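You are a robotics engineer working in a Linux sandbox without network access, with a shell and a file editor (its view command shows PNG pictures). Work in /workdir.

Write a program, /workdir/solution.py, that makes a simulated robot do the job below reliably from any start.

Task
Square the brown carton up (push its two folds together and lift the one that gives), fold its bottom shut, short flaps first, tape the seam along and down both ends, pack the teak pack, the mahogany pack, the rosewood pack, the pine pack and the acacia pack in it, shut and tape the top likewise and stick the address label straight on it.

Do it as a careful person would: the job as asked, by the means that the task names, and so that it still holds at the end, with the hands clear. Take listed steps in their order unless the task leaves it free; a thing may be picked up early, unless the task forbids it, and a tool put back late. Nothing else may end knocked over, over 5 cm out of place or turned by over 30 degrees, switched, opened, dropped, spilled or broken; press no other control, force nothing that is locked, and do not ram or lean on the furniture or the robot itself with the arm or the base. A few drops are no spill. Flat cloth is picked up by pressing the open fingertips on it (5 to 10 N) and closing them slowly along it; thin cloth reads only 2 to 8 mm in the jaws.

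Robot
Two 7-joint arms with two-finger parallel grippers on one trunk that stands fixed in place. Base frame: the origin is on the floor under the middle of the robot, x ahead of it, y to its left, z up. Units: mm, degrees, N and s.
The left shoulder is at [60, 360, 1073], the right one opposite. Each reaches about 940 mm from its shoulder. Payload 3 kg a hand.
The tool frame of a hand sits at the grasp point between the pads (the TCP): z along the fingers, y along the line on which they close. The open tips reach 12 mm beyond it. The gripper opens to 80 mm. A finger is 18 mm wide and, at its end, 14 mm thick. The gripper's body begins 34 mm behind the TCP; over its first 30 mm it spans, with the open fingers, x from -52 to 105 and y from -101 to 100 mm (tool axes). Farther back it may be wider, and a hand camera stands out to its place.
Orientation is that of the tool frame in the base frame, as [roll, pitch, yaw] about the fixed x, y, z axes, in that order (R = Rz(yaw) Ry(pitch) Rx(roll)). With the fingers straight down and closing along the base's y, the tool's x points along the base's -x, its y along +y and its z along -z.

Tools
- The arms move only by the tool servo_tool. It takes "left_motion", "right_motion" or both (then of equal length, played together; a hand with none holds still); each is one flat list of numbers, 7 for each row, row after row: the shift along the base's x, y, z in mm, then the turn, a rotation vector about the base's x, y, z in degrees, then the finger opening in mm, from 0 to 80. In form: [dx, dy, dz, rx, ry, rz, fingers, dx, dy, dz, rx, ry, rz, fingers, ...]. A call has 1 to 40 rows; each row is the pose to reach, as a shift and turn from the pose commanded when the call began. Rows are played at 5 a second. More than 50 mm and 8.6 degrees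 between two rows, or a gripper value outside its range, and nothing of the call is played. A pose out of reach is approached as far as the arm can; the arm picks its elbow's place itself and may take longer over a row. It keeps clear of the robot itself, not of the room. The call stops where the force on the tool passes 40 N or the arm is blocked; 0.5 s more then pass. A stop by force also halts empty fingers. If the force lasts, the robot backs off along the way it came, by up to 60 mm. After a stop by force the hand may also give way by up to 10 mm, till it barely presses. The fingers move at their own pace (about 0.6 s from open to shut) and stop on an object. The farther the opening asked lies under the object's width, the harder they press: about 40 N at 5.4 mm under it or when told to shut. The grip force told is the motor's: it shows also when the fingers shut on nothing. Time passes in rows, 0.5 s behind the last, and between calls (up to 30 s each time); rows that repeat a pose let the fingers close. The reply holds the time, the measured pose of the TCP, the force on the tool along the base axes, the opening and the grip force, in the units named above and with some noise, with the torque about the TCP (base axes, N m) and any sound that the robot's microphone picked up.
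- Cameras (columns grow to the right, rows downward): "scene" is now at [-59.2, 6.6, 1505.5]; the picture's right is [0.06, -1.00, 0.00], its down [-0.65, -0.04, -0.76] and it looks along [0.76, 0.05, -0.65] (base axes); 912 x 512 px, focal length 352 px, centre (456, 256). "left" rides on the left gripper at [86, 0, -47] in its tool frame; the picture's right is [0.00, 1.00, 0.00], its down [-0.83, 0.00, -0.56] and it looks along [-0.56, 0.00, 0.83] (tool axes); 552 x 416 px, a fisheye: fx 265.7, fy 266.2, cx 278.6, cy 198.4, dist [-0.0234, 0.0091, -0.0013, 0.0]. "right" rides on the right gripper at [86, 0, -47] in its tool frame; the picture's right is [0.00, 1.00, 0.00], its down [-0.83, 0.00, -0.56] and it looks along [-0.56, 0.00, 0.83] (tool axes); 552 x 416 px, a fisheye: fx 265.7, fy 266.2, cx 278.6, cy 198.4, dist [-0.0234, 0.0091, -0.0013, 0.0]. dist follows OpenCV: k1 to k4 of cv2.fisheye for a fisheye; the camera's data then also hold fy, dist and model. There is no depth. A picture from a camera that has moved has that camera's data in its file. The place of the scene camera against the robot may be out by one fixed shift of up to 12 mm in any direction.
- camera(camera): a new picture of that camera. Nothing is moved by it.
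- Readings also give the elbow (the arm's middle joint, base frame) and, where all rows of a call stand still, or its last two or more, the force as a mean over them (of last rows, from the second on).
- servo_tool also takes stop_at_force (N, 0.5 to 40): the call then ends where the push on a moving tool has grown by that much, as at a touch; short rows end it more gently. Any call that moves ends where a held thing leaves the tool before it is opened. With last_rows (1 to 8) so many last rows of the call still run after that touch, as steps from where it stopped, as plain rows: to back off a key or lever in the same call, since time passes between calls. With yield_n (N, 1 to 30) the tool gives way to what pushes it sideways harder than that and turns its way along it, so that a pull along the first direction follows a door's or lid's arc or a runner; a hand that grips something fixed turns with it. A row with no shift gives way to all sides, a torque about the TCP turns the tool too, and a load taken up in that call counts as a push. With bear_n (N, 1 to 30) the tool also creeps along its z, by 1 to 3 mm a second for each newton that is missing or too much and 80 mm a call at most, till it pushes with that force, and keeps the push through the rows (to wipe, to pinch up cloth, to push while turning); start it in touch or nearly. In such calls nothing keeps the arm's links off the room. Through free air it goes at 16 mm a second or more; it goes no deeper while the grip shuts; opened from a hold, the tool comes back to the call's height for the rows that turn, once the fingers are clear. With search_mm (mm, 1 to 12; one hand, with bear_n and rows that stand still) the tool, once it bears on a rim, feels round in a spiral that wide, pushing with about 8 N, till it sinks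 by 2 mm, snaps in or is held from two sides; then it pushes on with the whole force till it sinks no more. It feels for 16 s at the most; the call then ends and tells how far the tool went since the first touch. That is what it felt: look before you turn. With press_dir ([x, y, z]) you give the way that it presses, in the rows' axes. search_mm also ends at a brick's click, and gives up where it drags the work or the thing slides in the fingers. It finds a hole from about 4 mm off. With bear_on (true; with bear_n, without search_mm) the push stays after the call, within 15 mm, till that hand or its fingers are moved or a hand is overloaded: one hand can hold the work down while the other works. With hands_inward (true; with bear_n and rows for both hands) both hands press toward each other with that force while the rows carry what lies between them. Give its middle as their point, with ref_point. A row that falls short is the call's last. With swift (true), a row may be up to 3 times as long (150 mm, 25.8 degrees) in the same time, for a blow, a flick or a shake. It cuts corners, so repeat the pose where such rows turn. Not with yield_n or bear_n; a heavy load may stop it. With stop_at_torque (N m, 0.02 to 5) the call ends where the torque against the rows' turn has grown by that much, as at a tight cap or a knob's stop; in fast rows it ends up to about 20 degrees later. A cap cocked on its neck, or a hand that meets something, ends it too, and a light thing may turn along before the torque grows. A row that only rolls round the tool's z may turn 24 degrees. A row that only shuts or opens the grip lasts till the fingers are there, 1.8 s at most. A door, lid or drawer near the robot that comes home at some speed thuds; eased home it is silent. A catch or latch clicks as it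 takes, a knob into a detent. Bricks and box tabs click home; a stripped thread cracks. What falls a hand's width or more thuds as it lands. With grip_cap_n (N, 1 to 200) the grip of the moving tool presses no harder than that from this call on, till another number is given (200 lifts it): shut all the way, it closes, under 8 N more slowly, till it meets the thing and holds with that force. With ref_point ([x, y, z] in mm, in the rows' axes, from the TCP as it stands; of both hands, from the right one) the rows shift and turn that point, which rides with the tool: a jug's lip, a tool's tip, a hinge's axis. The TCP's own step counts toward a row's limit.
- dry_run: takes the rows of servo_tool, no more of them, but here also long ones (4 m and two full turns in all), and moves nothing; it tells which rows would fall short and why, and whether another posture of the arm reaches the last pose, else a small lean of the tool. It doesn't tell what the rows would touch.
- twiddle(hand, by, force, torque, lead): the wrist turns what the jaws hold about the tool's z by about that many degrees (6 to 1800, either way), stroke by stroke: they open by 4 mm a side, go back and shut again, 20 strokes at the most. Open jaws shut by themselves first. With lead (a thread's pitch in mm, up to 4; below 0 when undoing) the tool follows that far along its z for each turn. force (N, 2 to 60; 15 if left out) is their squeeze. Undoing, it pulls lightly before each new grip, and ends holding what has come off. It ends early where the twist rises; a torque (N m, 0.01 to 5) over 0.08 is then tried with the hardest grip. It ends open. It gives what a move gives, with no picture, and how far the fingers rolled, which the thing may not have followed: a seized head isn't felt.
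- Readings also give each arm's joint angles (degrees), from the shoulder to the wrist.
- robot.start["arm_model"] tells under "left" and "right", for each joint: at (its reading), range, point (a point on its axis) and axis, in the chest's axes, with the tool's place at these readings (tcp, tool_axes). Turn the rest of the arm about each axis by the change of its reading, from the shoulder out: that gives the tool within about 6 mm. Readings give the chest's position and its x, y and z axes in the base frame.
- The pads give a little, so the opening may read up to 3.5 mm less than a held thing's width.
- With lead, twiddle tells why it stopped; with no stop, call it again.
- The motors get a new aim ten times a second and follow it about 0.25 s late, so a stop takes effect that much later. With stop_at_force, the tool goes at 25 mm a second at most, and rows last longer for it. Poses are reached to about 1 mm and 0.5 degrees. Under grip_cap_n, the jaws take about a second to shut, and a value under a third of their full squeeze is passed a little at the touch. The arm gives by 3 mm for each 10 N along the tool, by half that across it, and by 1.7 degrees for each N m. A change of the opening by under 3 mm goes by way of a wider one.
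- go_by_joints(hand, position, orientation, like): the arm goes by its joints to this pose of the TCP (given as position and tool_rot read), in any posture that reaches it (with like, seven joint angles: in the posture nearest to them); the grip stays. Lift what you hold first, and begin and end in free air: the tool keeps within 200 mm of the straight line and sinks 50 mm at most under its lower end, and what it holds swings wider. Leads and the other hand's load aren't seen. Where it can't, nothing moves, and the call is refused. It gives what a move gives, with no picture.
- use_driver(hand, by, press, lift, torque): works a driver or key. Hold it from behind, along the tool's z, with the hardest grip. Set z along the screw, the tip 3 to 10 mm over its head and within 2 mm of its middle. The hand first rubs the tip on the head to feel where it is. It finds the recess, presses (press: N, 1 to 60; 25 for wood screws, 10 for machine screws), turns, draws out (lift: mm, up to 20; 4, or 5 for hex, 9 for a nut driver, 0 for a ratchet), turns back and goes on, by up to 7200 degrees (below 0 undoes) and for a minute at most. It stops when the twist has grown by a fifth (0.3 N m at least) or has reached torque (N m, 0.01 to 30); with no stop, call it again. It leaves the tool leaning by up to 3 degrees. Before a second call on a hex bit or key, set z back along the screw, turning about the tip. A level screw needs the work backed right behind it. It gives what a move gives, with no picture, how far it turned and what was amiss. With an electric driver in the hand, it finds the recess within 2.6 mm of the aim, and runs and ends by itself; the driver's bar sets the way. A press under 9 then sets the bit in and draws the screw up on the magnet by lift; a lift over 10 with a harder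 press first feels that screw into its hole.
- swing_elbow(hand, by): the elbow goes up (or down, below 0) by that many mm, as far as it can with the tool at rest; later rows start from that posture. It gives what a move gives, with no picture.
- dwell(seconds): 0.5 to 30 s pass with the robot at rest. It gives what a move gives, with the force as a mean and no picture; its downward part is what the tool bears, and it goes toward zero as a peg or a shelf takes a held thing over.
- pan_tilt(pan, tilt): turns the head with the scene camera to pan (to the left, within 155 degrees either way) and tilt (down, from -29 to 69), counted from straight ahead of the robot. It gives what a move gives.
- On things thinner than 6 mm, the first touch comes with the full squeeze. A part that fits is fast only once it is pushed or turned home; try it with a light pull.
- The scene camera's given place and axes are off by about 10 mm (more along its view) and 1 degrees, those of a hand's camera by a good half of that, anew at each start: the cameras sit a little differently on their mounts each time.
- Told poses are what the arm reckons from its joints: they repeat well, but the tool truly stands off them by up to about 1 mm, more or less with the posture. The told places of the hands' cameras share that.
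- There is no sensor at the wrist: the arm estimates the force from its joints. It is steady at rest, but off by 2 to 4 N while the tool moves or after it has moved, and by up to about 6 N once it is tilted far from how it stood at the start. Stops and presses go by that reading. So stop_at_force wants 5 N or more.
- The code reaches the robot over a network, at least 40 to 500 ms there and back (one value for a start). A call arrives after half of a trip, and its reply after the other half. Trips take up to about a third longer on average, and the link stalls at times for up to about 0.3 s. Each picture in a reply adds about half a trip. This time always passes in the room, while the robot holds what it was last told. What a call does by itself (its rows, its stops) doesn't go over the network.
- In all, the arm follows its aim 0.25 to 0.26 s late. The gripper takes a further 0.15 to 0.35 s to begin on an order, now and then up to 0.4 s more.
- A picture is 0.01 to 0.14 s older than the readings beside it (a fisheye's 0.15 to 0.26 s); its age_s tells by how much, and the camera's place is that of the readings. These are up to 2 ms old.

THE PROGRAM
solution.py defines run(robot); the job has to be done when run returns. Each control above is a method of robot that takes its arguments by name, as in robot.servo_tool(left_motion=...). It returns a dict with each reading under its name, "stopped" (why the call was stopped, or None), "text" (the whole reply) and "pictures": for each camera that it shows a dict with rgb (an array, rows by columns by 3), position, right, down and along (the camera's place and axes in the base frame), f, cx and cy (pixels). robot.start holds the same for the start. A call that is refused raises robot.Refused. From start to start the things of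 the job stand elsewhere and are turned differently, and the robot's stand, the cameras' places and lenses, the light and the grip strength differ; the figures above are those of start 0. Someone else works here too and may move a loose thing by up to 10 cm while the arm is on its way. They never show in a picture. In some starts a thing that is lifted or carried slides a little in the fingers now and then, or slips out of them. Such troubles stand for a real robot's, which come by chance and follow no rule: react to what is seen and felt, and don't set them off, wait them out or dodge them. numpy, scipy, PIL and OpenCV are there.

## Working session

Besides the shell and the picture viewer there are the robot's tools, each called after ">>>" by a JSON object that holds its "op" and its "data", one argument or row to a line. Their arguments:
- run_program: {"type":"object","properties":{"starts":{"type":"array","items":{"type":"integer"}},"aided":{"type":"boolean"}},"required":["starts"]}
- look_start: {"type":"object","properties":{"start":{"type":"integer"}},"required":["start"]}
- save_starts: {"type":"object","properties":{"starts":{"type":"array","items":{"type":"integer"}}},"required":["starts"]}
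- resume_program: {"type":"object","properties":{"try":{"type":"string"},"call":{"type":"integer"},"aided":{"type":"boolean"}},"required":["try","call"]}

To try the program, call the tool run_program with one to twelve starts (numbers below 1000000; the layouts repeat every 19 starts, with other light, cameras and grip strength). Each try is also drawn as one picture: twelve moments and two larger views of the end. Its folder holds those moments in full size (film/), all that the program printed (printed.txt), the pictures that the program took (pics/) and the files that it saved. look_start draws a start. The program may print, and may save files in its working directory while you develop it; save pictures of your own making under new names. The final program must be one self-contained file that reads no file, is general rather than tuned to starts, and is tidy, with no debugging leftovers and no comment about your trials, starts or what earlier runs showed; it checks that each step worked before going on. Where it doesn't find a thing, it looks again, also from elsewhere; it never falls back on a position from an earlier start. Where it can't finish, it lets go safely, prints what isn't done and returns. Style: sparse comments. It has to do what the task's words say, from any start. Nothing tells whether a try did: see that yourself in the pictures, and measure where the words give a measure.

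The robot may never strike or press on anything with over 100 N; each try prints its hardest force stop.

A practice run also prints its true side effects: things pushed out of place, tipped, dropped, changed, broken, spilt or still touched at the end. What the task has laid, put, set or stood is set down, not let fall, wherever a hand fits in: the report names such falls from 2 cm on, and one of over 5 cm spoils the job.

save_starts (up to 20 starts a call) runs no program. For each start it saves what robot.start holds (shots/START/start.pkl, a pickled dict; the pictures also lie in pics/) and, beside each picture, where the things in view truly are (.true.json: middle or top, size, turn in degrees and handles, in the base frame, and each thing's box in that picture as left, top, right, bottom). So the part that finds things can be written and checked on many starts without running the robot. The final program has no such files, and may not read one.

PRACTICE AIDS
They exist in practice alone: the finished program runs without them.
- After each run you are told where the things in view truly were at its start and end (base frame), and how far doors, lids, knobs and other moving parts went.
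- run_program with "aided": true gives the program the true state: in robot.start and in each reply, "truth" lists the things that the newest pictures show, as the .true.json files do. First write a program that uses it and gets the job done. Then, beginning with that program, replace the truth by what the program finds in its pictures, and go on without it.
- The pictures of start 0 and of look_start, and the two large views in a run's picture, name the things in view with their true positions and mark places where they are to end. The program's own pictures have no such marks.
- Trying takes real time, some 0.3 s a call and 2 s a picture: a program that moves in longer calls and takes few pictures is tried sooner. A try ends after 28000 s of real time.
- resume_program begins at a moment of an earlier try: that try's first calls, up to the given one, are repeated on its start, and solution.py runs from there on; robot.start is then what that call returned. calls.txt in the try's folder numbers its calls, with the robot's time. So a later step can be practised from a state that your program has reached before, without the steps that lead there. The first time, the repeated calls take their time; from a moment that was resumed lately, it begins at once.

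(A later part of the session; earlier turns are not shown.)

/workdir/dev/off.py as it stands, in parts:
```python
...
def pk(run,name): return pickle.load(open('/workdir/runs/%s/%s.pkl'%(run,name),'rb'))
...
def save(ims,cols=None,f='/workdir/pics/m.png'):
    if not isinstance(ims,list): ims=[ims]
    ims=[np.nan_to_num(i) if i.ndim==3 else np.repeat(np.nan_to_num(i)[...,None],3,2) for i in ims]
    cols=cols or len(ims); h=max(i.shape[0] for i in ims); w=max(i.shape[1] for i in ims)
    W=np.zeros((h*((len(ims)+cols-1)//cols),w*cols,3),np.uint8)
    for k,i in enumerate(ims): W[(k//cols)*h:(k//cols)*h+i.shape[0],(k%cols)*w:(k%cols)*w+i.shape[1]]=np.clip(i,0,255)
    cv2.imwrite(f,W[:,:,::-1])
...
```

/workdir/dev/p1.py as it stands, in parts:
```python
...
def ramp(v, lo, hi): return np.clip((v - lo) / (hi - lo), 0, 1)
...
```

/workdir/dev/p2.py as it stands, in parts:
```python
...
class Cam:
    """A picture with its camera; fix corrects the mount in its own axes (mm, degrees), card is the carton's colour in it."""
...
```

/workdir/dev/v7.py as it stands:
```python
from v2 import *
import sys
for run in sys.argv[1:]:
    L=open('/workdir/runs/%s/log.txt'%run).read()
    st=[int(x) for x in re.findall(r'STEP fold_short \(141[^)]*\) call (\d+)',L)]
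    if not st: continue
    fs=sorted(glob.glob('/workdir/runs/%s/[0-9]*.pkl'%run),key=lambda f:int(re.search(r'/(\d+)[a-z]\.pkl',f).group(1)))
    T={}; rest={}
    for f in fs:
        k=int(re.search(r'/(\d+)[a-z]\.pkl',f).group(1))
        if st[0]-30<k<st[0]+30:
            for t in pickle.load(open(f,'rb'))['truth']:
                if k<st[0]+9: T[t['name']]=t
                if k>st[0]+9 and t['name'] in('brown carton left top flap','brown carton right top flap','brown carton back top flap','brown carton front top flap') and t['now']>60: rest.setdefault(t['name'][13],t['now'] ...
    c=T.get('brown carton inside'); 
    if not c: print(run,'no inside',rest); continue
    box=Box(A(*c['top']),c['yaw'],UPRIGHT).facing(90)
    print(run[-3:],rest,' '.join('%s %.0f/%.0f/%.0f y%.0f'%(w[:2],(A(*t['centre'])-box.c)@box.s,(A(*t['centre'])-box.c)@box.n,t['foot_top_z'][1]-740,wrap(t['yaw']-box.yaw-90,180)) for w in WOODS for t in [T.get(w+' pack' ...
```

View /workdir/runs/069_start474/film.png

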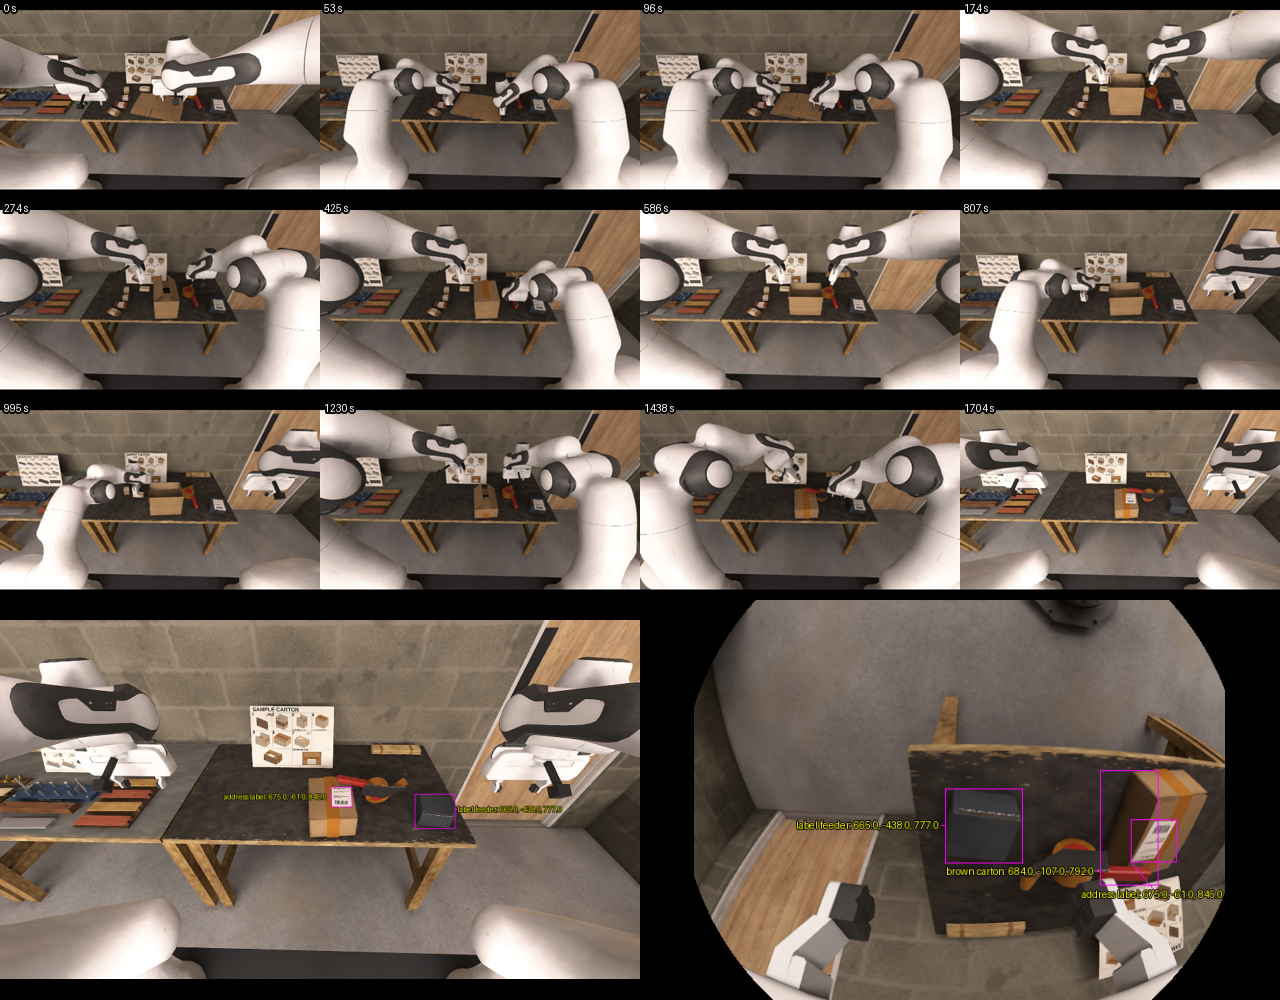

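```bash
cd /workdir/dev; cat lg.sh; cat v2.py | head -40; for r in 459 467 468 469 474; do echo $r; grep -a "find tape gun\|FORCED\|TROUBLE" ../runs/069_start$r/log.txt | tail -8 | cut -c1-170; done
```

```text
#!/bin/bash
# lg.sh run from-call to-call : compact log without transit moves
awk -v a=$2 -v b=$3 '/^#/{n=substr($1,2)+0} /^STEP/{n=$NF+0} /^  pic/{n=substr($2,1,3)+0} n>=a&&n<=b' /workdir/runs/$1/log.txt | grep -vE "^#[0-9]+ t=[0-9]+ (locate|see_box|survey|withdraw|take_stock)[^|]*\|" | sed -E 's/ q\[[^]]*\]//g; s/<[a-z_]+:[0-9]+//; s/\[ +/[/g; s/ +/ /g; s/\. / /g; s/\.\]/]/g' | awk '!(/^ pic/ && p){print} {p=/^ pic/}' | cut -c1-${4:-200}
exec(open('off.py').read())
import re
def pc(run,n):
    p=pk(run,n); return Cam(p,p['fix'],p['card']),p
def insides(run): return re.findall(r'pic (\d+[lr]) stow', open('/workdir/runs/%s/log.txt'%run).read())
if __name__=='__main__':
    ims=[]
    for run in ('067_start418','067_start422','067_start428'):
        for n in insides(run):
            c,p=pc(run,n); ims.append(c.rgb[0:215,130:430][::-1,::-1])
    save(ims,5)
459
  find tape gun x1 NONE (first shape: score 0.20 fit 0.31) [ 955.  -194.5] -175
  find tape gun x1 NONE (first shape: score 0.09 fit 0.00) [577.  -44.5] 90
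  find tape gun x1 NONE (first shape: score 0.19 fit 0.29) [ 955.  -209.5] -165
  find tape gun x1 NONE (first shape: score 0.12 fit 0.00) [979.  156.5] 140
  find tape gun x1 NONE (first shape: score 0.21 fit 0.37) [922.  204.5] 155
  find tape gun x1 NONE (first shape: score 0.12 fit 0.22) [ 967.  -215.5] -175
  find tape gun x1 NONE (first shape: score 0.23 fit 0.20) [ 979.  -248.5] -140
TROUBLE Trouble('it is nowhere to be seen')
467
  find tape gun x1 NONE (first shape: score 0.33 fit 0.39) [877.  224.4] 125
  find tape gun x1 NONE (first shape: score 0.41 fit 0.40) [919.  176.4] -55
  find tape gun x1 NONE (first shape: score 0.12 fit 0.00) [979.  -63.6] 140
  find tape gun x1 NONE (first shape: score 0.11 fit 0.00) [ 907.  -168.6] -105
  find tape gun x1 NONE (first shape: score 0.40 fit 0.52) [724.  488.4] -120
  find tape gun x1 NONE (first shape: score 0.35 fit 0.52) [898.  572.4] -80
TROUBLE Trouble('it is nowhere to be seen')
TROUBLE Trouble('stopped in row 7 (right hand): the force on the tool passed its limit at 40 N (the readings are from after the stop); the commanded pose is now the measu
468
  find tape gun x1 NONE (first shape: score 0.16 fit 0.18) [ 865.  -194.2] 90
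  find tape gun x1 NONE (first shape: score 0.16 fit 0.14) [ 880.  -200.2] 170
  find tape gun x1 NONE (first shape: score 0.18 fit 0.24) [ 805.  -197.2] -170
  find tape gun x1 NONE (first shape: score 0.12 fit 0.00) [976.  144.8] 140
  find tape gun x1 NONE (first shape: score 0.11 fit 0.00) [901.   39.8] -105
  find tape gun x1 NONE (first shape: score 0.37 fit 0.35) [ 811.  -203.2] 175
  find tape gun x1 NONE (first shape: score 0.50 fit 0.37) [ 871.  -194.2] 20
TROUBLE Trouble('it is nowhere to be seen')
469
  find tape gun x1 NONE (first shape: score 0.14 fit 0.44) [655.  461.2] 25
  find tape gun x1 NONE (first shape: score 0.13 fit 0.00) [538.  -90.8] 75
  find tape gun x1 NONE (first shape: score 0.14 fit 0.00) [532.  -87.8] 95
  find tape gun x1 NONE (first shape: score 0.10 fit 0.00) [979.  257.2] 140
  find tape gun x1 NONE (first shape: score 0.19 fit 0.18) [529.   92.2] -75
  find tape gun x1 NONE (first shape: score 0.14 fit 0.38) [595.   -3.8] 30
  find tape gun x1 NONE (first shape: score 0.27 fit 0.35) [607.  -51.8] 20
TROUBLE Trouble('it is nowhere to be seen')
474
  find tape gun x1 NONE (first shape: score 0.24 fit 0.20) [ 763.  -173.2] 115
  find tape gun x1 NONE (first shape: score 0.32 fit 0.21) [781.  -80.2] 90
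  find tape gun x1 NONE (first shape: score 0.30 fit 0.13) [ 799.  -137.2] -80
  find tape gun x1 NONE (first shape: score 0.13 fit 0.00) [979.  147.8] 140
  find tape gun x1 NONE (first shape: score 0.17 fit 0.00) [ 808.  -194.2] -105
  find tape gun x1 NONE (first shape: score 0.45 fit 0.25) [796.  -74.2] -105
  find tape gun x1 NONE (first shape: score 0.44 fit 0.39) [808.  -74.2] -80
TROUBLE Trouble('it is nowhere to be seen')
```

```bash
cd /workdir/dev; ls ../runs/069_start459/film | tail -4; python3 - <<'E'
from PIL import Image
import glob
ims=[]
for r in (459,467,468,469,470,471):
    im=Image.open('/workdir/runs/069_start%d/film.png'%r)
    ims.append(im.crop((150,700,520,900)).resize((640,346)))
o=Image.new('RGB',(1280,346*3))
for i,im in enumerate(ims): o.paste(im,((i%2)*640,(i//2)*346))
o.save('/workdir/pics/m.png')
E
```

```text
08_250s.png
09_311s.png
10_364s.png
11_438s.png
```

View /workdir/pics/m.png

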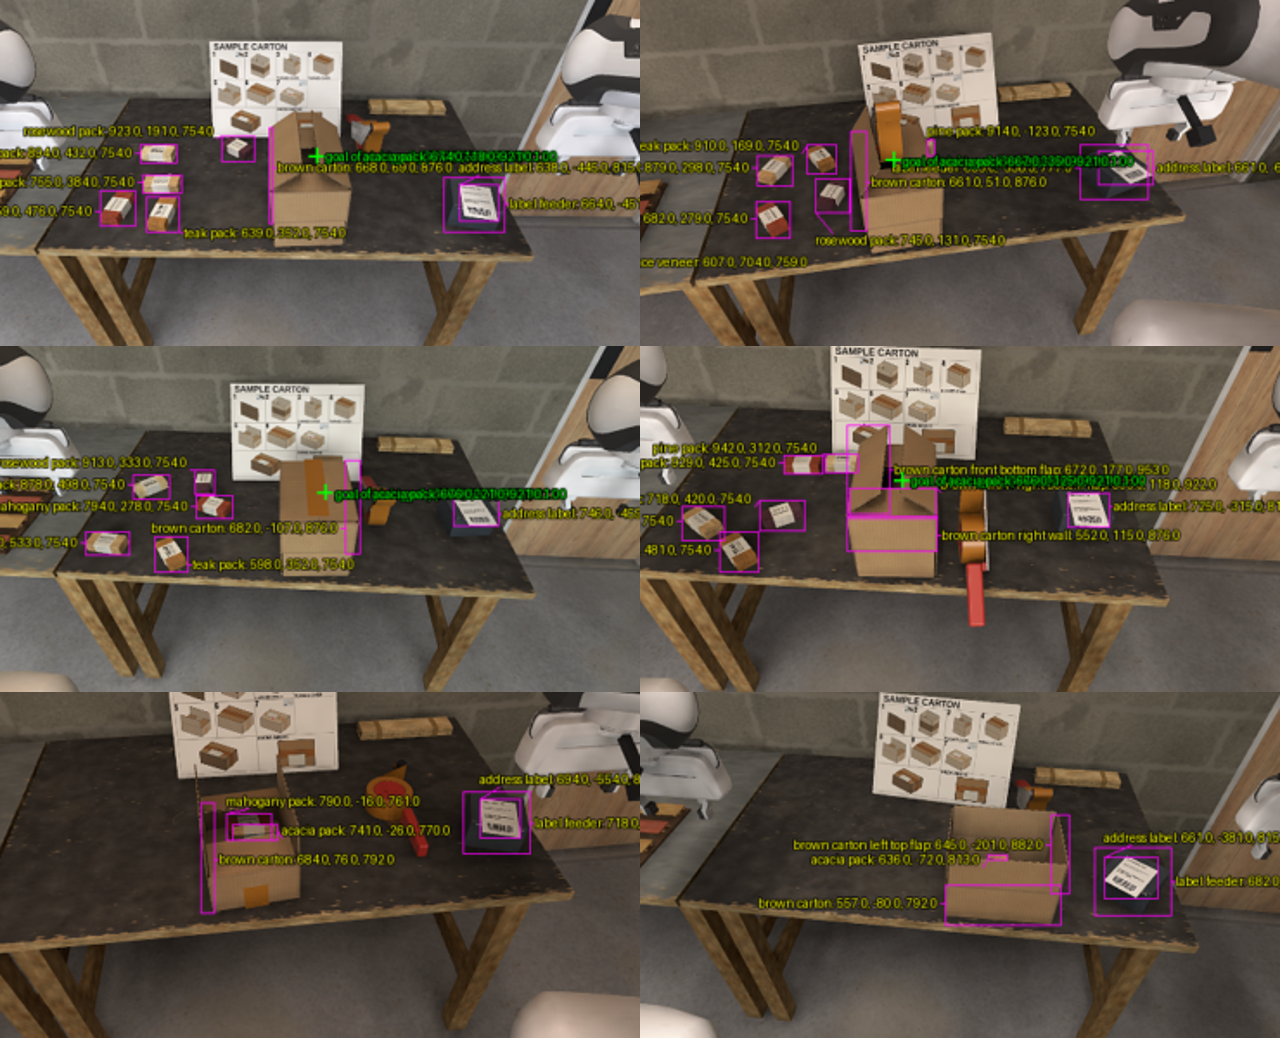

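```bash
cd /workdir/dev; python3 gp.py $(cd ../runs; ls -d 06[0-9]_start* | while read d; do [ -f $d/log.txt ] && echo $d; done) 2>&1 | grep REAL | cut -c1-200; ls -d ../runs/06[0-9]_start* | wc -l
```

```text
218 669 REAL gun [ 714. -261.  831.] (688, [750.0, -257.0, 769.0], -19.0, 0, [740.0, 798.0])
222 156 REAL gun [ 653. -121. 1168.] (174, [721.0, -194.0, 769.0], 32.0, 0, [740.0, 798.0])
400 166 REAL gun [ 778. -154.  801.] (186, [813.0, -122.0, 769.0], -7.0, 0, [740.0, 798.0])
402 384 REAL mahogany [686.  33. 974.] (396, [612.0, 123.0, 788.0], -176.0, 90, [740.0, 836.0])
402 595 REAL gun [ 660. -272. 1072.] (614, [754.0, -318.0, 767.0], 28.0, 176, [727.0, 808.0])
403 412 REAL rosewood [701.  -3. 975.] (424, [757.0, 157.0, 754.0], 5.0, 0, [740.0, 768.0])
413 694 REAL gun [ 773. -374.  830.] (714, [807.0, -368.0, 769.0], 6.0, 0, [740.0, 798.0])
420 597 REAL gun [ 767.   18. 1087.] (617, [849.0, -171.0, 767.0], -127.0, 176, [727.0, 808.0])
424 493 REAL rosewood [811. 198. 974.] (505, [785.0, 178.0, 763.0], 73.0, 90, [740.0, 786.0])
424 696 REAL gun [ 707. -335.  829.] (715, [739.0, -317.0, 769.0], 6.0, 0, [740.0, 798.0])
424 814 REAL gun [ 641.  -23. 1086.] (834, [857.0, -342.0, 767.0], -159.0, 176, [727.0, 808.0])
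427 357 REAL teak [686.  -9. 975.] (369, [680.0, 151.0, 754.0], 9.0, 0, [740.0, 768.0])
434 545 REAL acacia [673.  90. 975.] (559, [682.0, 181.0, 754.0], -84.0, 0, [740.0, 768.0])
436 757 REAL gun [ 780. -263.  793.] (790, [821.0, -297.0, 769.0], 5.0, 0, [740.0, 798.0])
81
```

```bash
cd /workdir/dev; ./lg.sh 069_start470 138 150 220; echo; ./lg.sh 069_start457 678 690 220; echo;  ./lg.sh 069_start474 706 718 220; python3 v7.py 069_start457 069_start460 069_start463 069_start464 069_start470 069_start473 069_start474
```

```text
 pic 138r locate:670 back B 47.3; front B 47.2; in [678.0, -19.0, 921.0] -176.0; left B 91.0; right B 91.7
 find tape gun/lying x1 score 0.94 fit 0.88 [783.1 -406.9] 0.2 err [1.1 0.1] 0.2
#139 t=256 slide_gun:972 | r [743 -408 949] g[0.2 -0.2 -0.8] F[-0 -1 1] 80.1/0
#140 t=258 slide_gun:972 | r [818 -397 949] g[0.3 0.1 -0.6] F[-1 -1 1] 36.0/0
#142 t=261 slide_gun:972 | r [817 -397 867] g[-0.5 -0 -0.1] F[0 -2 0] 36.0/0
#143 t=262 slide_gun:973 | r [818 -397 816] g[0.4 -0.1 0.2] F[0 -1 1] 36.0/0
#144 t=264 bear:1057 | r [818 -397 807] g[0.3 -0.1 3.9] F[-2 -0 8] 36.0/0
 !! stopped in row 6 (right hand): the force on the tool passed its limit at 40 N (the readings are from after the stop); the commanded pose is now the measured one ['stopped in row 6 (right hand): the force on the tool 
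#145 t=266 slide_gun:975 | r [829 -378 807] g[0 0 0] F[-0 0 2] 36.0/0
TROUBLE Trouble('stopped in row 6 (right hand): the force on the tool passed its limit at 40 N (the readings are from after the stop); the commanded pose is now the measured one')

 pic 678l see_carton:684 ac [675.0, 33.0, 813.0] 94.0 0; back B 90.0; back T -1.3; front B 90.0; in [675.0, 61.0, 748.0] 4.0; left T 83.4; left wall 89.5; ma [775.0, 41.0, 761.0] -85.0 0; pi [675.0, 33.0, 785.0] -85.0 0;
 find box/3 x2 score 0.62 fit 0.64 [675.5 59.6] 4.5 err [0.5 -1.4] 0.5
STEP fold_long () call 679
 find box/3 x2 score 0.62 fit 0.64 [675.5 59.5] 4.5 err [0.5 -1.5] 0.5
#680 t=1184 fold_long:931 | l [666 182 973] g[-0.3 -0.1 -0.1] F[0 4 1] 59.8/0 | r [685 -62 973] g[-0.5 0.1 -0.2] F[-2 -1 -0] 59.8/0
#683 t=1188 fold_long:931 | l [666 182 952] g[-0 -0 0.1] F[-0 3 2] 59.8/0 | r [685 -62 952] g[-0.2 0.1 0.2] F[-1 -1 -1] 59.8/0
#684 t=1189 fold_long:932 | l [666 180 910] g[-0.1 -0.2 0.1] F[-2 4 2] 59.8/0 | r [685 -60 910] g[0.3 0.9 -0.2] F[-0 -0 -1] 59.8/0
 !! stopped in row 12 (left hand): the force on the tool passed its limit at 40 N (the readings are from after the stop); the commanded pose is now the measured one ['stopped in row 12 (left hand): the force on the tool 
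#685 t=1192 fold_long:933 | l [675 134 907] g[0 0 0] F[1 8 3] 59.8/0 | r [687 -14 905] g[0 0 0] F[-0 -5 2] 59.8/0
TROUBLE Trouble('stopped in row 12 (left hand): the force on the tool passed its limit at 40 N (the readings are from after the stop); the commanded pose is now the measured one')

 pic 707l see_carton:684 ac [678.0, -47.0, 813.0] -86.0 0; back T -1.4; front B 90.0; in [677.0, -19.0, 748.0] 5.0; left B 89.7; left T 86.4; left wall 89.7; ma [582.0, -47.0, 761.0] -85.0 0; pi [678.0, -45.0, 785.0] 94.
 find box/3 x2 score 0.64 fit 0.69 [675.8 -19.6] 4.6 err [-1.2 -0.6] -0.4
STEP fold_long () call 708
 find box/3 x2 score 0.64 fit 0.69 [675.8 -19.6] 4.6 err [-1.2 -0.6] -0.4
#709 t=1180 fold_long:931 | l [666 101 973] g[-0.4 -1.7 -0.1] F[1 -0 0] 60.1/0 | r [686 -141 973] g[-0.2 0.7 -0.3] F[-1 -1 -0] 59.7/0
#712 t=1183 fold_long:931 | l [665 102 952] g[-0.5 -0.6 0.3] F[0 -0 -1] 60.1/0 | r [685 -141 952] g[-0.3 0.5 -0.5] F[-0 -0 1] 59.7/0
#713 t=1184 fold_long:932 | l [666 100 910] g[-0.2 -0.6 0.1] F[2 0 -1] 60.1/0 | r [686 -140 910] g[-0.1 0 -0.3] F[1 -1 -1] 59.7/0
 !! stopped in row 12 (right hand): the force on the tool passed its limit at 43 N (the readings are from after the stop); the commanded pose is now the measured one ['stopped in row 12 (right hand): the force on the too
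#714 t=1187 fold_long:933 | l [675 54 905] g[0 0 0] F[-2 5 4] 60.1/0 | r [686 -94 906] g[0 0 0] F[-1 -5 4] 59.7/0
TROUBLE Trouble('stopped in row 12 (right hand): the force on the tool passed its limit at 43 N (the readings are from after the stop); the commanded pose is now the measured one')
457 {'l': 83.5, 'r': 86.5} te -90/14/35 y-8 ma 97/28/35 y0 ro -1/26/32 y0 pi -2/27/60 y0 ac -2/28/88 y0
460 {'l': 86.5, 'r': 86.5} te -95/27/35 y0 ma 98/23/35 y1 ro 1/25/32 y0 pi 0/26/60 y0 ac 0/26/88 y0
463 {'l': 86.5, 'r': 86.5} te -94/19/35 y-1 ma 97/22/35 y1 ro 0/25/32 y-1 pi -1/27/60 y0 ac -1/27/87 y0
464 {'l': 83.5, 'r': 86.5} te -88/8/35 y-9 ma 97/26/35 y1 ro -1/26/32 y0 pi 0/16/60 y0 ac 0/28/87 y0
470 {'r': 73.4, 'l': 86.5} te -91/23/35 y-1 ma 99/14/35 y1 ro 2/24/32 y0 pi -3/14/60 y4 ac 50/20/53 y-5
473 {'l': 83.5, 'r': 86.5} te -88/2/35 y-9 ma 98/25/35 y0 ro 0/24/31 y0 pi 0/26/59 y0 ac 1/27/87 y-1
474 {'r': 83.4, 'l': 86.5} te 85/-5/35 y17 ma -93/20/35 y-2 ro 0/26/32 y-1 pi 0/26/60 y-1 ac 0/28/88 y-1
```

```bash
cd /workdir/dev; ./lg.sh 069_start471 493 530 200 | grep -v "see_carton\|see_inside:.*| l" | head -50; echo; ./lg.sh 069_start473 370 420 170 | grep -v "see_carton\|enter:\|see_inside:.*| l" | head -50
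```

```text
#493 t=794 enter:1313 | l [693 -26 921] g[-0 -0.3 0.1] F[-1 0 2] 0.0/18
 FORCED DROP pack [693 -26 920] enter:1313
TROUBLE Trouble('forced drop')
STEP pack ('rosewood',) call 498
 find box/85 x2 score 0.50 fit 0.68 [680.5 -25.4] 87.6 err [0.5 -0.4] -0.4
#510 t=817 see_inside:1365 | r [706 -26 975] g[-0.5 0.2 0 ] F[-1 0 0] 80.0/0
 pic 512r see_inside:1366 back B 90.1; back T -1.4; in [680.0, -25.0, 748.0] 88.0; left wall 89.4; ma [707.0, 71.0, 761.0] 179.0 0; ro [688.0, -26.0, 758.0] 178.0 0; te [700.0, -120.0, 761.0] -2.0 0
 find rosewood/28.0 x1 score 0.80 fit 0.83 [687.5 -25.9] -2.3 err [-0.5 0.1] -0.3
#513 t=820 enter:1312 | r [692 -26 975] g[-0 -0.4 0.1] F[-2 2 0] 80.0/0
#515 t=822 enter:1312 | r [692 -26 955] g[-0.3 -0.5 0 ] F[-0 2 1] 80.0/0
#516 t=828 enter:1313 | r [711 -27 858] g[-0.1 -0.2 -0.1] F[-1 -0 1] 80.0/0
#517 t=832 regrip:1404 | r [702 -27 774] g[-0.2 -0.7 -0.3] F[-1 2 0] 80.0/0
#518 t=834 regrip:1405 | r [702 -27 774] g[-0.2 -0.3 -0.1] F[-1 0 2] 45.4/22
#519 t=835 regrip:1407 | r [702 -27 787] g[-0.3 -0.1 -0.7] F[-1 -0 0] 45.4/22
#520 t=837 deposit:1341 | r [707 -27 786] g[0.2 -0.1 -0.5] F[-1 1 -0] 45.4/22
#521 t=838 deposit:1342 | r [707 -27 774] g[0.2 -0.2 0 ] F[-1 1 0] 45.4/22
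#522 t=839 deposit:1344 | r [707 -27 774] g[0.2 -0.2 0 ] F[-1 2 0] 57.6/0
#523 t=841 deposit:1348 | r [706 -27 974] g[-0.5 -0.7 -0.7] F[-2 2 1] 57.6/0
 pic 524r see_inside:1366 back B 90.0; back T -1.4; front T -1.5; in [678.0, -25.0, 748.0] 88.0; left wall 89.4; ma [705.0, 71.0, 761.0] 179.0 0; ro [691.0, -26.0, 758.0] 178.0 0; te [698.0, -120.0, 7
 find rosewood/28.0 x1 score 0.85 fit 0.87 [690.5 -25.5] -2.1 err [-0.5 0.5] -0.1
STEP pack ('pine',) call 524

 find box/85 x2 score 0.63 fit 0.80 [676 -31.6] 89.7 err [0 -0.6] -0.3
#381 t=632 see_inside:1365 | r [702 -31 975] g[-0 0.7 -0.2] F[-0 -1 0] 79.9/0
 pic 383r see_inside:1366 back B 90.1; front T 1.3; in [676.0, -31.0, 748.0] 90.0; left wall 89.3; te [686.0, -31.0, 758.0] -180.0 0
 find teak/28.0 x1 score 0.89 fit 1.00 [685.6 -29.9] 0.0 err [-0.4 1.1] 0.0
#388 t=646 regrip:1404 | r [698 -29 774] g[0.1 0.6 -0.1] F[-1 0 -0] 79.9/0
#389 t=648 regrip:1405 | r [698 -29 774] g[0.1 0.6 0 ] F[-1 0 -0] 45.4/31
#390 t=649 regrip:1407 | r [698 -29 788] g[-0.3 0.5 -0.5] F[-0 0 -3] 45.4/31
#391 t=650 deposit:1341 | r [702 -52 786] g[-0.1 0.5 0 ] F[-0 1 -2] 45.4/31
#392 t=652 deposit:1342 | r [702 -52 777] g[0.1 0.8 3 ] F[-4 -2 5] 45.4/31
#393 t=654 deposit:1344 | r [702 -52 777] g[-0 0.8 3 ] F[-1 -0 -0] 58.3/0
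#394 t=654 deposit:1346 | r [702 -52 794] g[-0 1 -1.2] F[-1 -1 -2] 58.3/0
#395 t=656 shove:1356 | r [703 -5 795] g[0.1 0.7 0.1] F[-0 -1 -1] 0.0/22
#396 t=658 shove:1357 | r [702 -50 774] g[-0.1 0.5 -0.5] F[-0 1 -1] 0.0/22
#397 t=661 shove:1358 | r [702 -50 774] g[-0.2 0.7 -0.5] F[-1 1 -1] 79.9/0
#398 t=662 shove:1359 | r [702 -31 776] g[-0.3 0.4 -0.3] F[-1 -0 -2] 59.9/0
#399 t=665 deposit:1348 | r [702 -31 974] g[-0.2 0.4 -1.2] F[-0 -1 -2] 59.9/0
 pic 400r see_inside:1366 back B 90.1; back T -1.3; front T -1.4; in [677.0, -43.0, 748.0] 89.0; left wall 89.3; te [680.0, -125.0, 761.0] 161.0 0
 find teak/28.0 x1 score 0.88 fit 1.00 [680.1 -124.8] -18.8 err [0.1 0.2] 0.2
#405 t=676 shove:1356 | r [698 -5 795] g[-0.1 0.4 -0.2] F[-1 -1 -1] 0.0/22
#406 t=678 shove:1357 | r [698 -50 774] g[0.1 0.6 -0.3] F[-1 0 -1] 0.0/22
#407 t=681 shove:1358 | r [698 -50 774] g[-0 0.8 -0.3] F[-0 1 -2] 79.9/0
#408 t=682 shove:1359 | r [698 -31 776] g[-0.4 0.9 -0.5] F[-1 -1 -1] 59.9/0
#409 t=684 arrange:1393 | r [702 -32 974] g[-0.7 -0.1 -0.7] F[0 -0 -1] 59.9/0
 pic 410r see_inside:1366 back B 90.0; back T -1.4; front T -1.5; in [674.0, -42.0, 748.0] 90.0; left wall 89.3; right T -1.4; te [678.0, -125.0, 761.0] 164.0 0
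 find teak/28.0 x1 score 0.87 fit 1.00 [677.9 -125 ] -15.4 err [-0.1 -0 ] 0.6
#415 t=695 shove:1356 | r [698 -5 795] g[-0.1 0.5 -0.3] F[-1 0 -1] 0.0/24
#416 t=697 shove:1357 | r [697 -50 774] g[-0.6 0.6 -0.4] F[-0 0 -1] 0.0/24
#417 t=700 shove:1358 | r [698 -50 774] g[-0.1 0.7 -0.5] F[-0 1 -0] 79.9/0
#418 t=702 shove:1359 | r [698 -31 776] g[-0.4 0.6 -0.4] F[-0 -0 -0] 59.9/0
#419 t=704 arrange:1393 | r [702 -31 974] g[-0.1 0.3 -1.2] F[-0 1 -1] 59.9/0
 pic 420r see_inside:1366 back B 90.0; back T -1.4; front T -1.5; in [673.0, -40.0, 748.0] 90.0; left wall 89.3; right T -1.4; te [676.0, -126.0, 761.0] 167.0 0
 find teak/28.0 x1 score 0.92 fit 0.98 [675.4 -125.3] -12.6 err [-0.6 0.7] 0.4
```

```bash
cd /workdir/dev
for r in 459 468 471; do grep -a "pic .* \(locate\|survey\)" ../runs/069_start$r/log.txt | tail -n 40 | awk '{printf "%s ", $2} END{print ""}'; done; grep -a -A12 "FORCED DROP gun" ../runs/069_start471/log.txt | cut -c1-150 | tail -14
```

```text
137r 150r 175r 180r 207r 212r 246r 252l 253r 257l 258r 262l 263r 
138r 151r 178r 183r 196r 294r 300l 301r 305l 306r 310l 311r 328r 334l 335r 339l 340r 344l 345r 362r 368l 369r 373l 374r 378l 379r 396r 402l 403r 407l 408r 412l 413r 
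136r 225r 259r 264r 279r 402l 440l 477l 538l 571l 583l 586l 619l 622l 658l 661l 689l 725l 728l 756l 765l 768l 780l 783l 
--
  FORCED DROP gun [ 655. -197. 1127.] tape:1120
TROUBLE Trouble('forced drop')
#307 t=525 withdraw:616 | l [ 681.   39. 1029.] g[-0.5  0.  -0.6] F[-2.  0. -1.] 60.2/0 q[  4  23  18 101  41  46 -92]
#308 t=527 withdraw:614 | r [ 655. -198. 1128.] g[ 0.1 -0.1  0.6] F[-1.  0.  1.] 58.6/0 q[ -1   9   0 111  71  75  35]
#309 t=528 withdraw:616 | r [ 655. -198. 1128.] g[ 0.1 -0.1  0.6] F[-1.  0.  1.] 58.6/0 q[ -1   9   0 111  71  75  35]
#312 t=533 withdraw:618 | l [ 431.  470. 1100.] g[ 0.6  0.3 -0.4] F[-1.  0.  1.] 80.0/0 q[-20 -29   3 143   2  65 -18] | r [ 429. -470. 1100.] g[-0.8 
STEP tape (False,) call 314
#317 t=540 see_carton:683<see_box:694 | l [ 586.  150. 1086.] g[-0.  -0.1  0. ] F[-0. -0.  1.] 80.0/0 q[  2   0  18 116   3  59 -43] | r [ 586. -191. 
  pic 320l see_carton:684<see_box:694 back B 90.3; front B 90.2; front T 0.8; in [676.0, -19.0, 921.0] 5.0; left B 91.2; left wall 89.4; right B 92.0
  pic 321r see_carton:684<see_box:694 back B 90.3; front B 90.2; front T 0.8; in [676.0, -19.0, 921.0] 5.0; left B 91.2; left wall 89.4; right B 92.0
  find box/3 x2 score 0.77 fit 0.79 [676.2 -19.3] 3.9 err [ 0.2 -0.3] -1.1
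#323 t=546 taped:1130<tape:1101 | l [ 431.  469. 1100.] g[ 0.6 -0.9  0.1] F[-2. -0.  1.] 80.0/0 q[-17 -29   1 143   0  66 -17] | r [ 518.  -31. 1084.]
  pic 326r taped:1131<tape:1101 back B 90.3; front B 90.2; front T 0.8; in [676.0, -19.0, 921.0] 5.0; left B 91.2; left wall 89.4; right B 92.0
```

```bash
cd /workdir/dev; python3 - <<'E'
exec(open('off.py').read())
ims=[]
for run,n in (('069_start459','246r'),('069_start459','258r'),('069_start468','294r'),('069_start468','306r'),('069_start471','321r'),('069_start469','177r')):
    try:
        p=pk(run,n); ims.append(p['rgb'][::-1,::-1]); print(run,n,[ (t['centre'],t['yaw'],t['tilt'],t['foot_top_z']) for t in p['truth'] if 'gun' in t['name']], p['position'])
    except Exception as e: print(run,n,e)
save(ims,3)
E
```

```text
069_start459 246r [] [ 593.4 -171.1  985.1]
069_start459 258r [] [ 660.1 -106.5 1132.3]
069_start468 294r [([814.0, -195.0, 789.0], -178.0, 90, [676.0, 903.0])] [ 671.4 -256.2  975.2]
069_start468 306r [([814.0, -195.0, 789.0], -178.0, 90, [676.0, 903.0])] [ 665.7 -124.6 1130.4]
069_start471 321r [] [ 544.5 -269.9 1126.3]
069_start469 177r [Errno 2] No such file or directory: '/workdir/runs/069_start469/177r.pkl'
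```

View /workdir/pics/m.png

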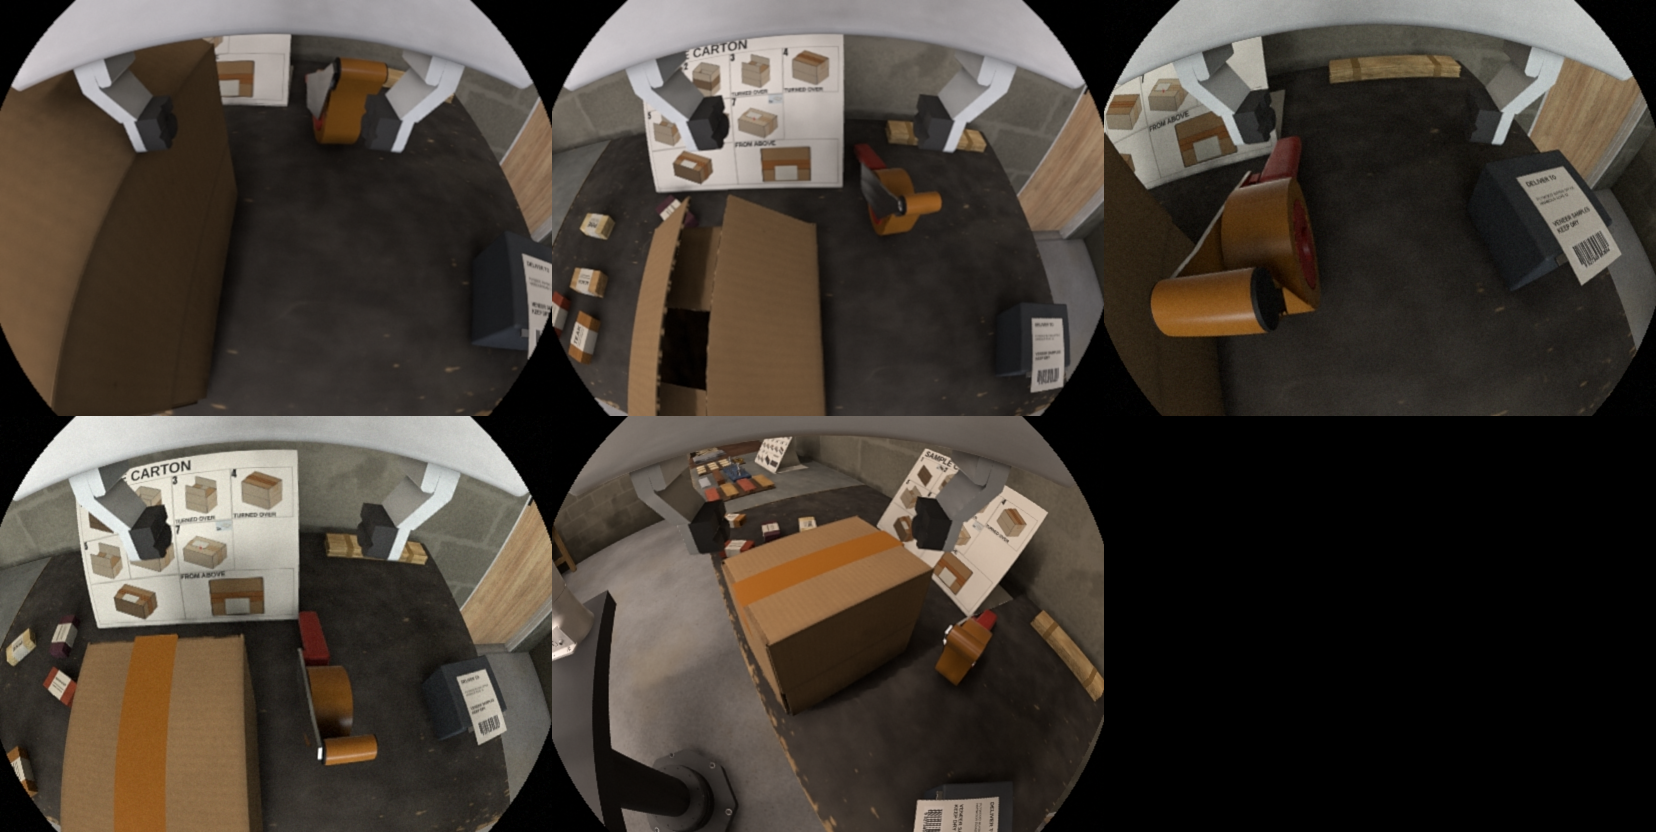

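```bash
cd /workdir/dev; cat off.py | head -30; cat > w1.py <<'E'
exec(open('off.py').read())
ims=[]
for run,n in (('069_start459','258r'),('069_start468','306r'),('069_start471','321r'),('069_start468','294r')):
    p=pk(run,n); c=Cam(p,p['fix'],p['card']); l,a,b=c.tint
    ims+= [p['rgb'][::-1,::-1], np.dstack([np.clip(v,0,1)*255 for v in (ramp(b,.1,.3)*ramp(a-b,.3,.1),)*3]).astype(np.uint8)[::-1,::-1]]
save(ims,4)
E
python3 w1.py; python3 gp.py 068_start444 068_start447 068_start442 068_start453 | grep gun
```

```text
import glob, os, time, json, pickle
for f in ('p1','p2','p3'): exec(open('/workdir/dev/%s.py'%f).read())
def pk(run,name): return pickle.load(open('/workdir/runs/%s/%s.pkl'%(run,name),'rb'))
def tr(pic,name): return next((t for t in pic['truth'] if t['name']==name),None)
def save(ims,cols=None,f='/workdir/pics/m.png'):
    if not isinstance(ims,list): ims=[ims]
    ims=[np.nan_to_num(i) if i.ndim==3 else np.repeat(np.nan_to_num(i)[...,None],3,2) for i in ims]
    cols=cols or len(ims); h=max(i.shape[0] for i in ims); w=max(i.shape[1] for i in ims)
    W=np.zeros((h*((len(ims)+cols-1)//cols),w*cols,3),np.uint8)
    for k,i in enumerate(ims): W[(k//cols)*h:(k//cols)*h+i.shape[0],(k%cols)*w:(k%cols)*w+i.shape[1]]=np.clip(i,0,255)
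    cv2.imwrite(f,W[:,:,::-1])
def fixes(run):
    f='/workdir/runs/%s/fix.pkl'%run
    if not os.path.exists(f):
        pickle.dump({h:mount_error([pk(run,os.path.basename(g)[:-4]) for g in sorted(glob.glob('/workdir/runs/%s/c%s?.pkl'%(run,h)))])[0] for h in 'lr'},open(f,'wb'))
    return pickle.load(open(f,'rb'))
def truths(run,pat='*'):
    T={}
    for g in sorted(glob.glob('/workdir/runs/%s/%s.pkl'%(run,pat))):
        if 'fix' in g: continue
        for t in pickle.load(open(g,'rb')).get('truth') or []: T[t['name']]=t
    return T
def shot(n,c):
    f='/workdir/shots/%d/pics/000_%s'%(n,c); d=json.load(open(f+'.json')); d['rgb']=cv2.imread(f+'.png')[:,:,::-1].copy(); d['position']=A(*d['position']); return d
_T={}
def cam(run,name,h):
    if (run,h) not in _T:
        names=['s0'] if h=='s' else [os.path.basename(g)[:-4] for g in sorted(glob.glob('/workdir/runs/%s/c%s?.pkl'%(run,h)))]
        fx=fixes(run).get(h,np.zeros(6)); cs=[Cam(pk(run,n),fx) for n in names]
        _T[run,h]=fx,table_colour(cs,cs[0].eye[1])
444 152 forced gun [ 696. -112. 1168.] (171, [817.0, -62.0, 789.0], -164.0, 90, [676.0, 903.0])
447 183 forced gun [ 715. -276. 1064.] None
447 266 forced gun [ 652. -237. 1168.] (279, [583.0, -121.0, 781.0], 0.0, 90, [643.0, 919.0])
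442 158 forced gun [ 650. -272. 1168.] (176, [686.0, -246.0, 769.0], 3.0, 0, [740.0, 798.0])
442 198 forced gun [ 765.  -16. 1134.] None
453 167 REAL gun [ 661. -255. 1168.] None
```

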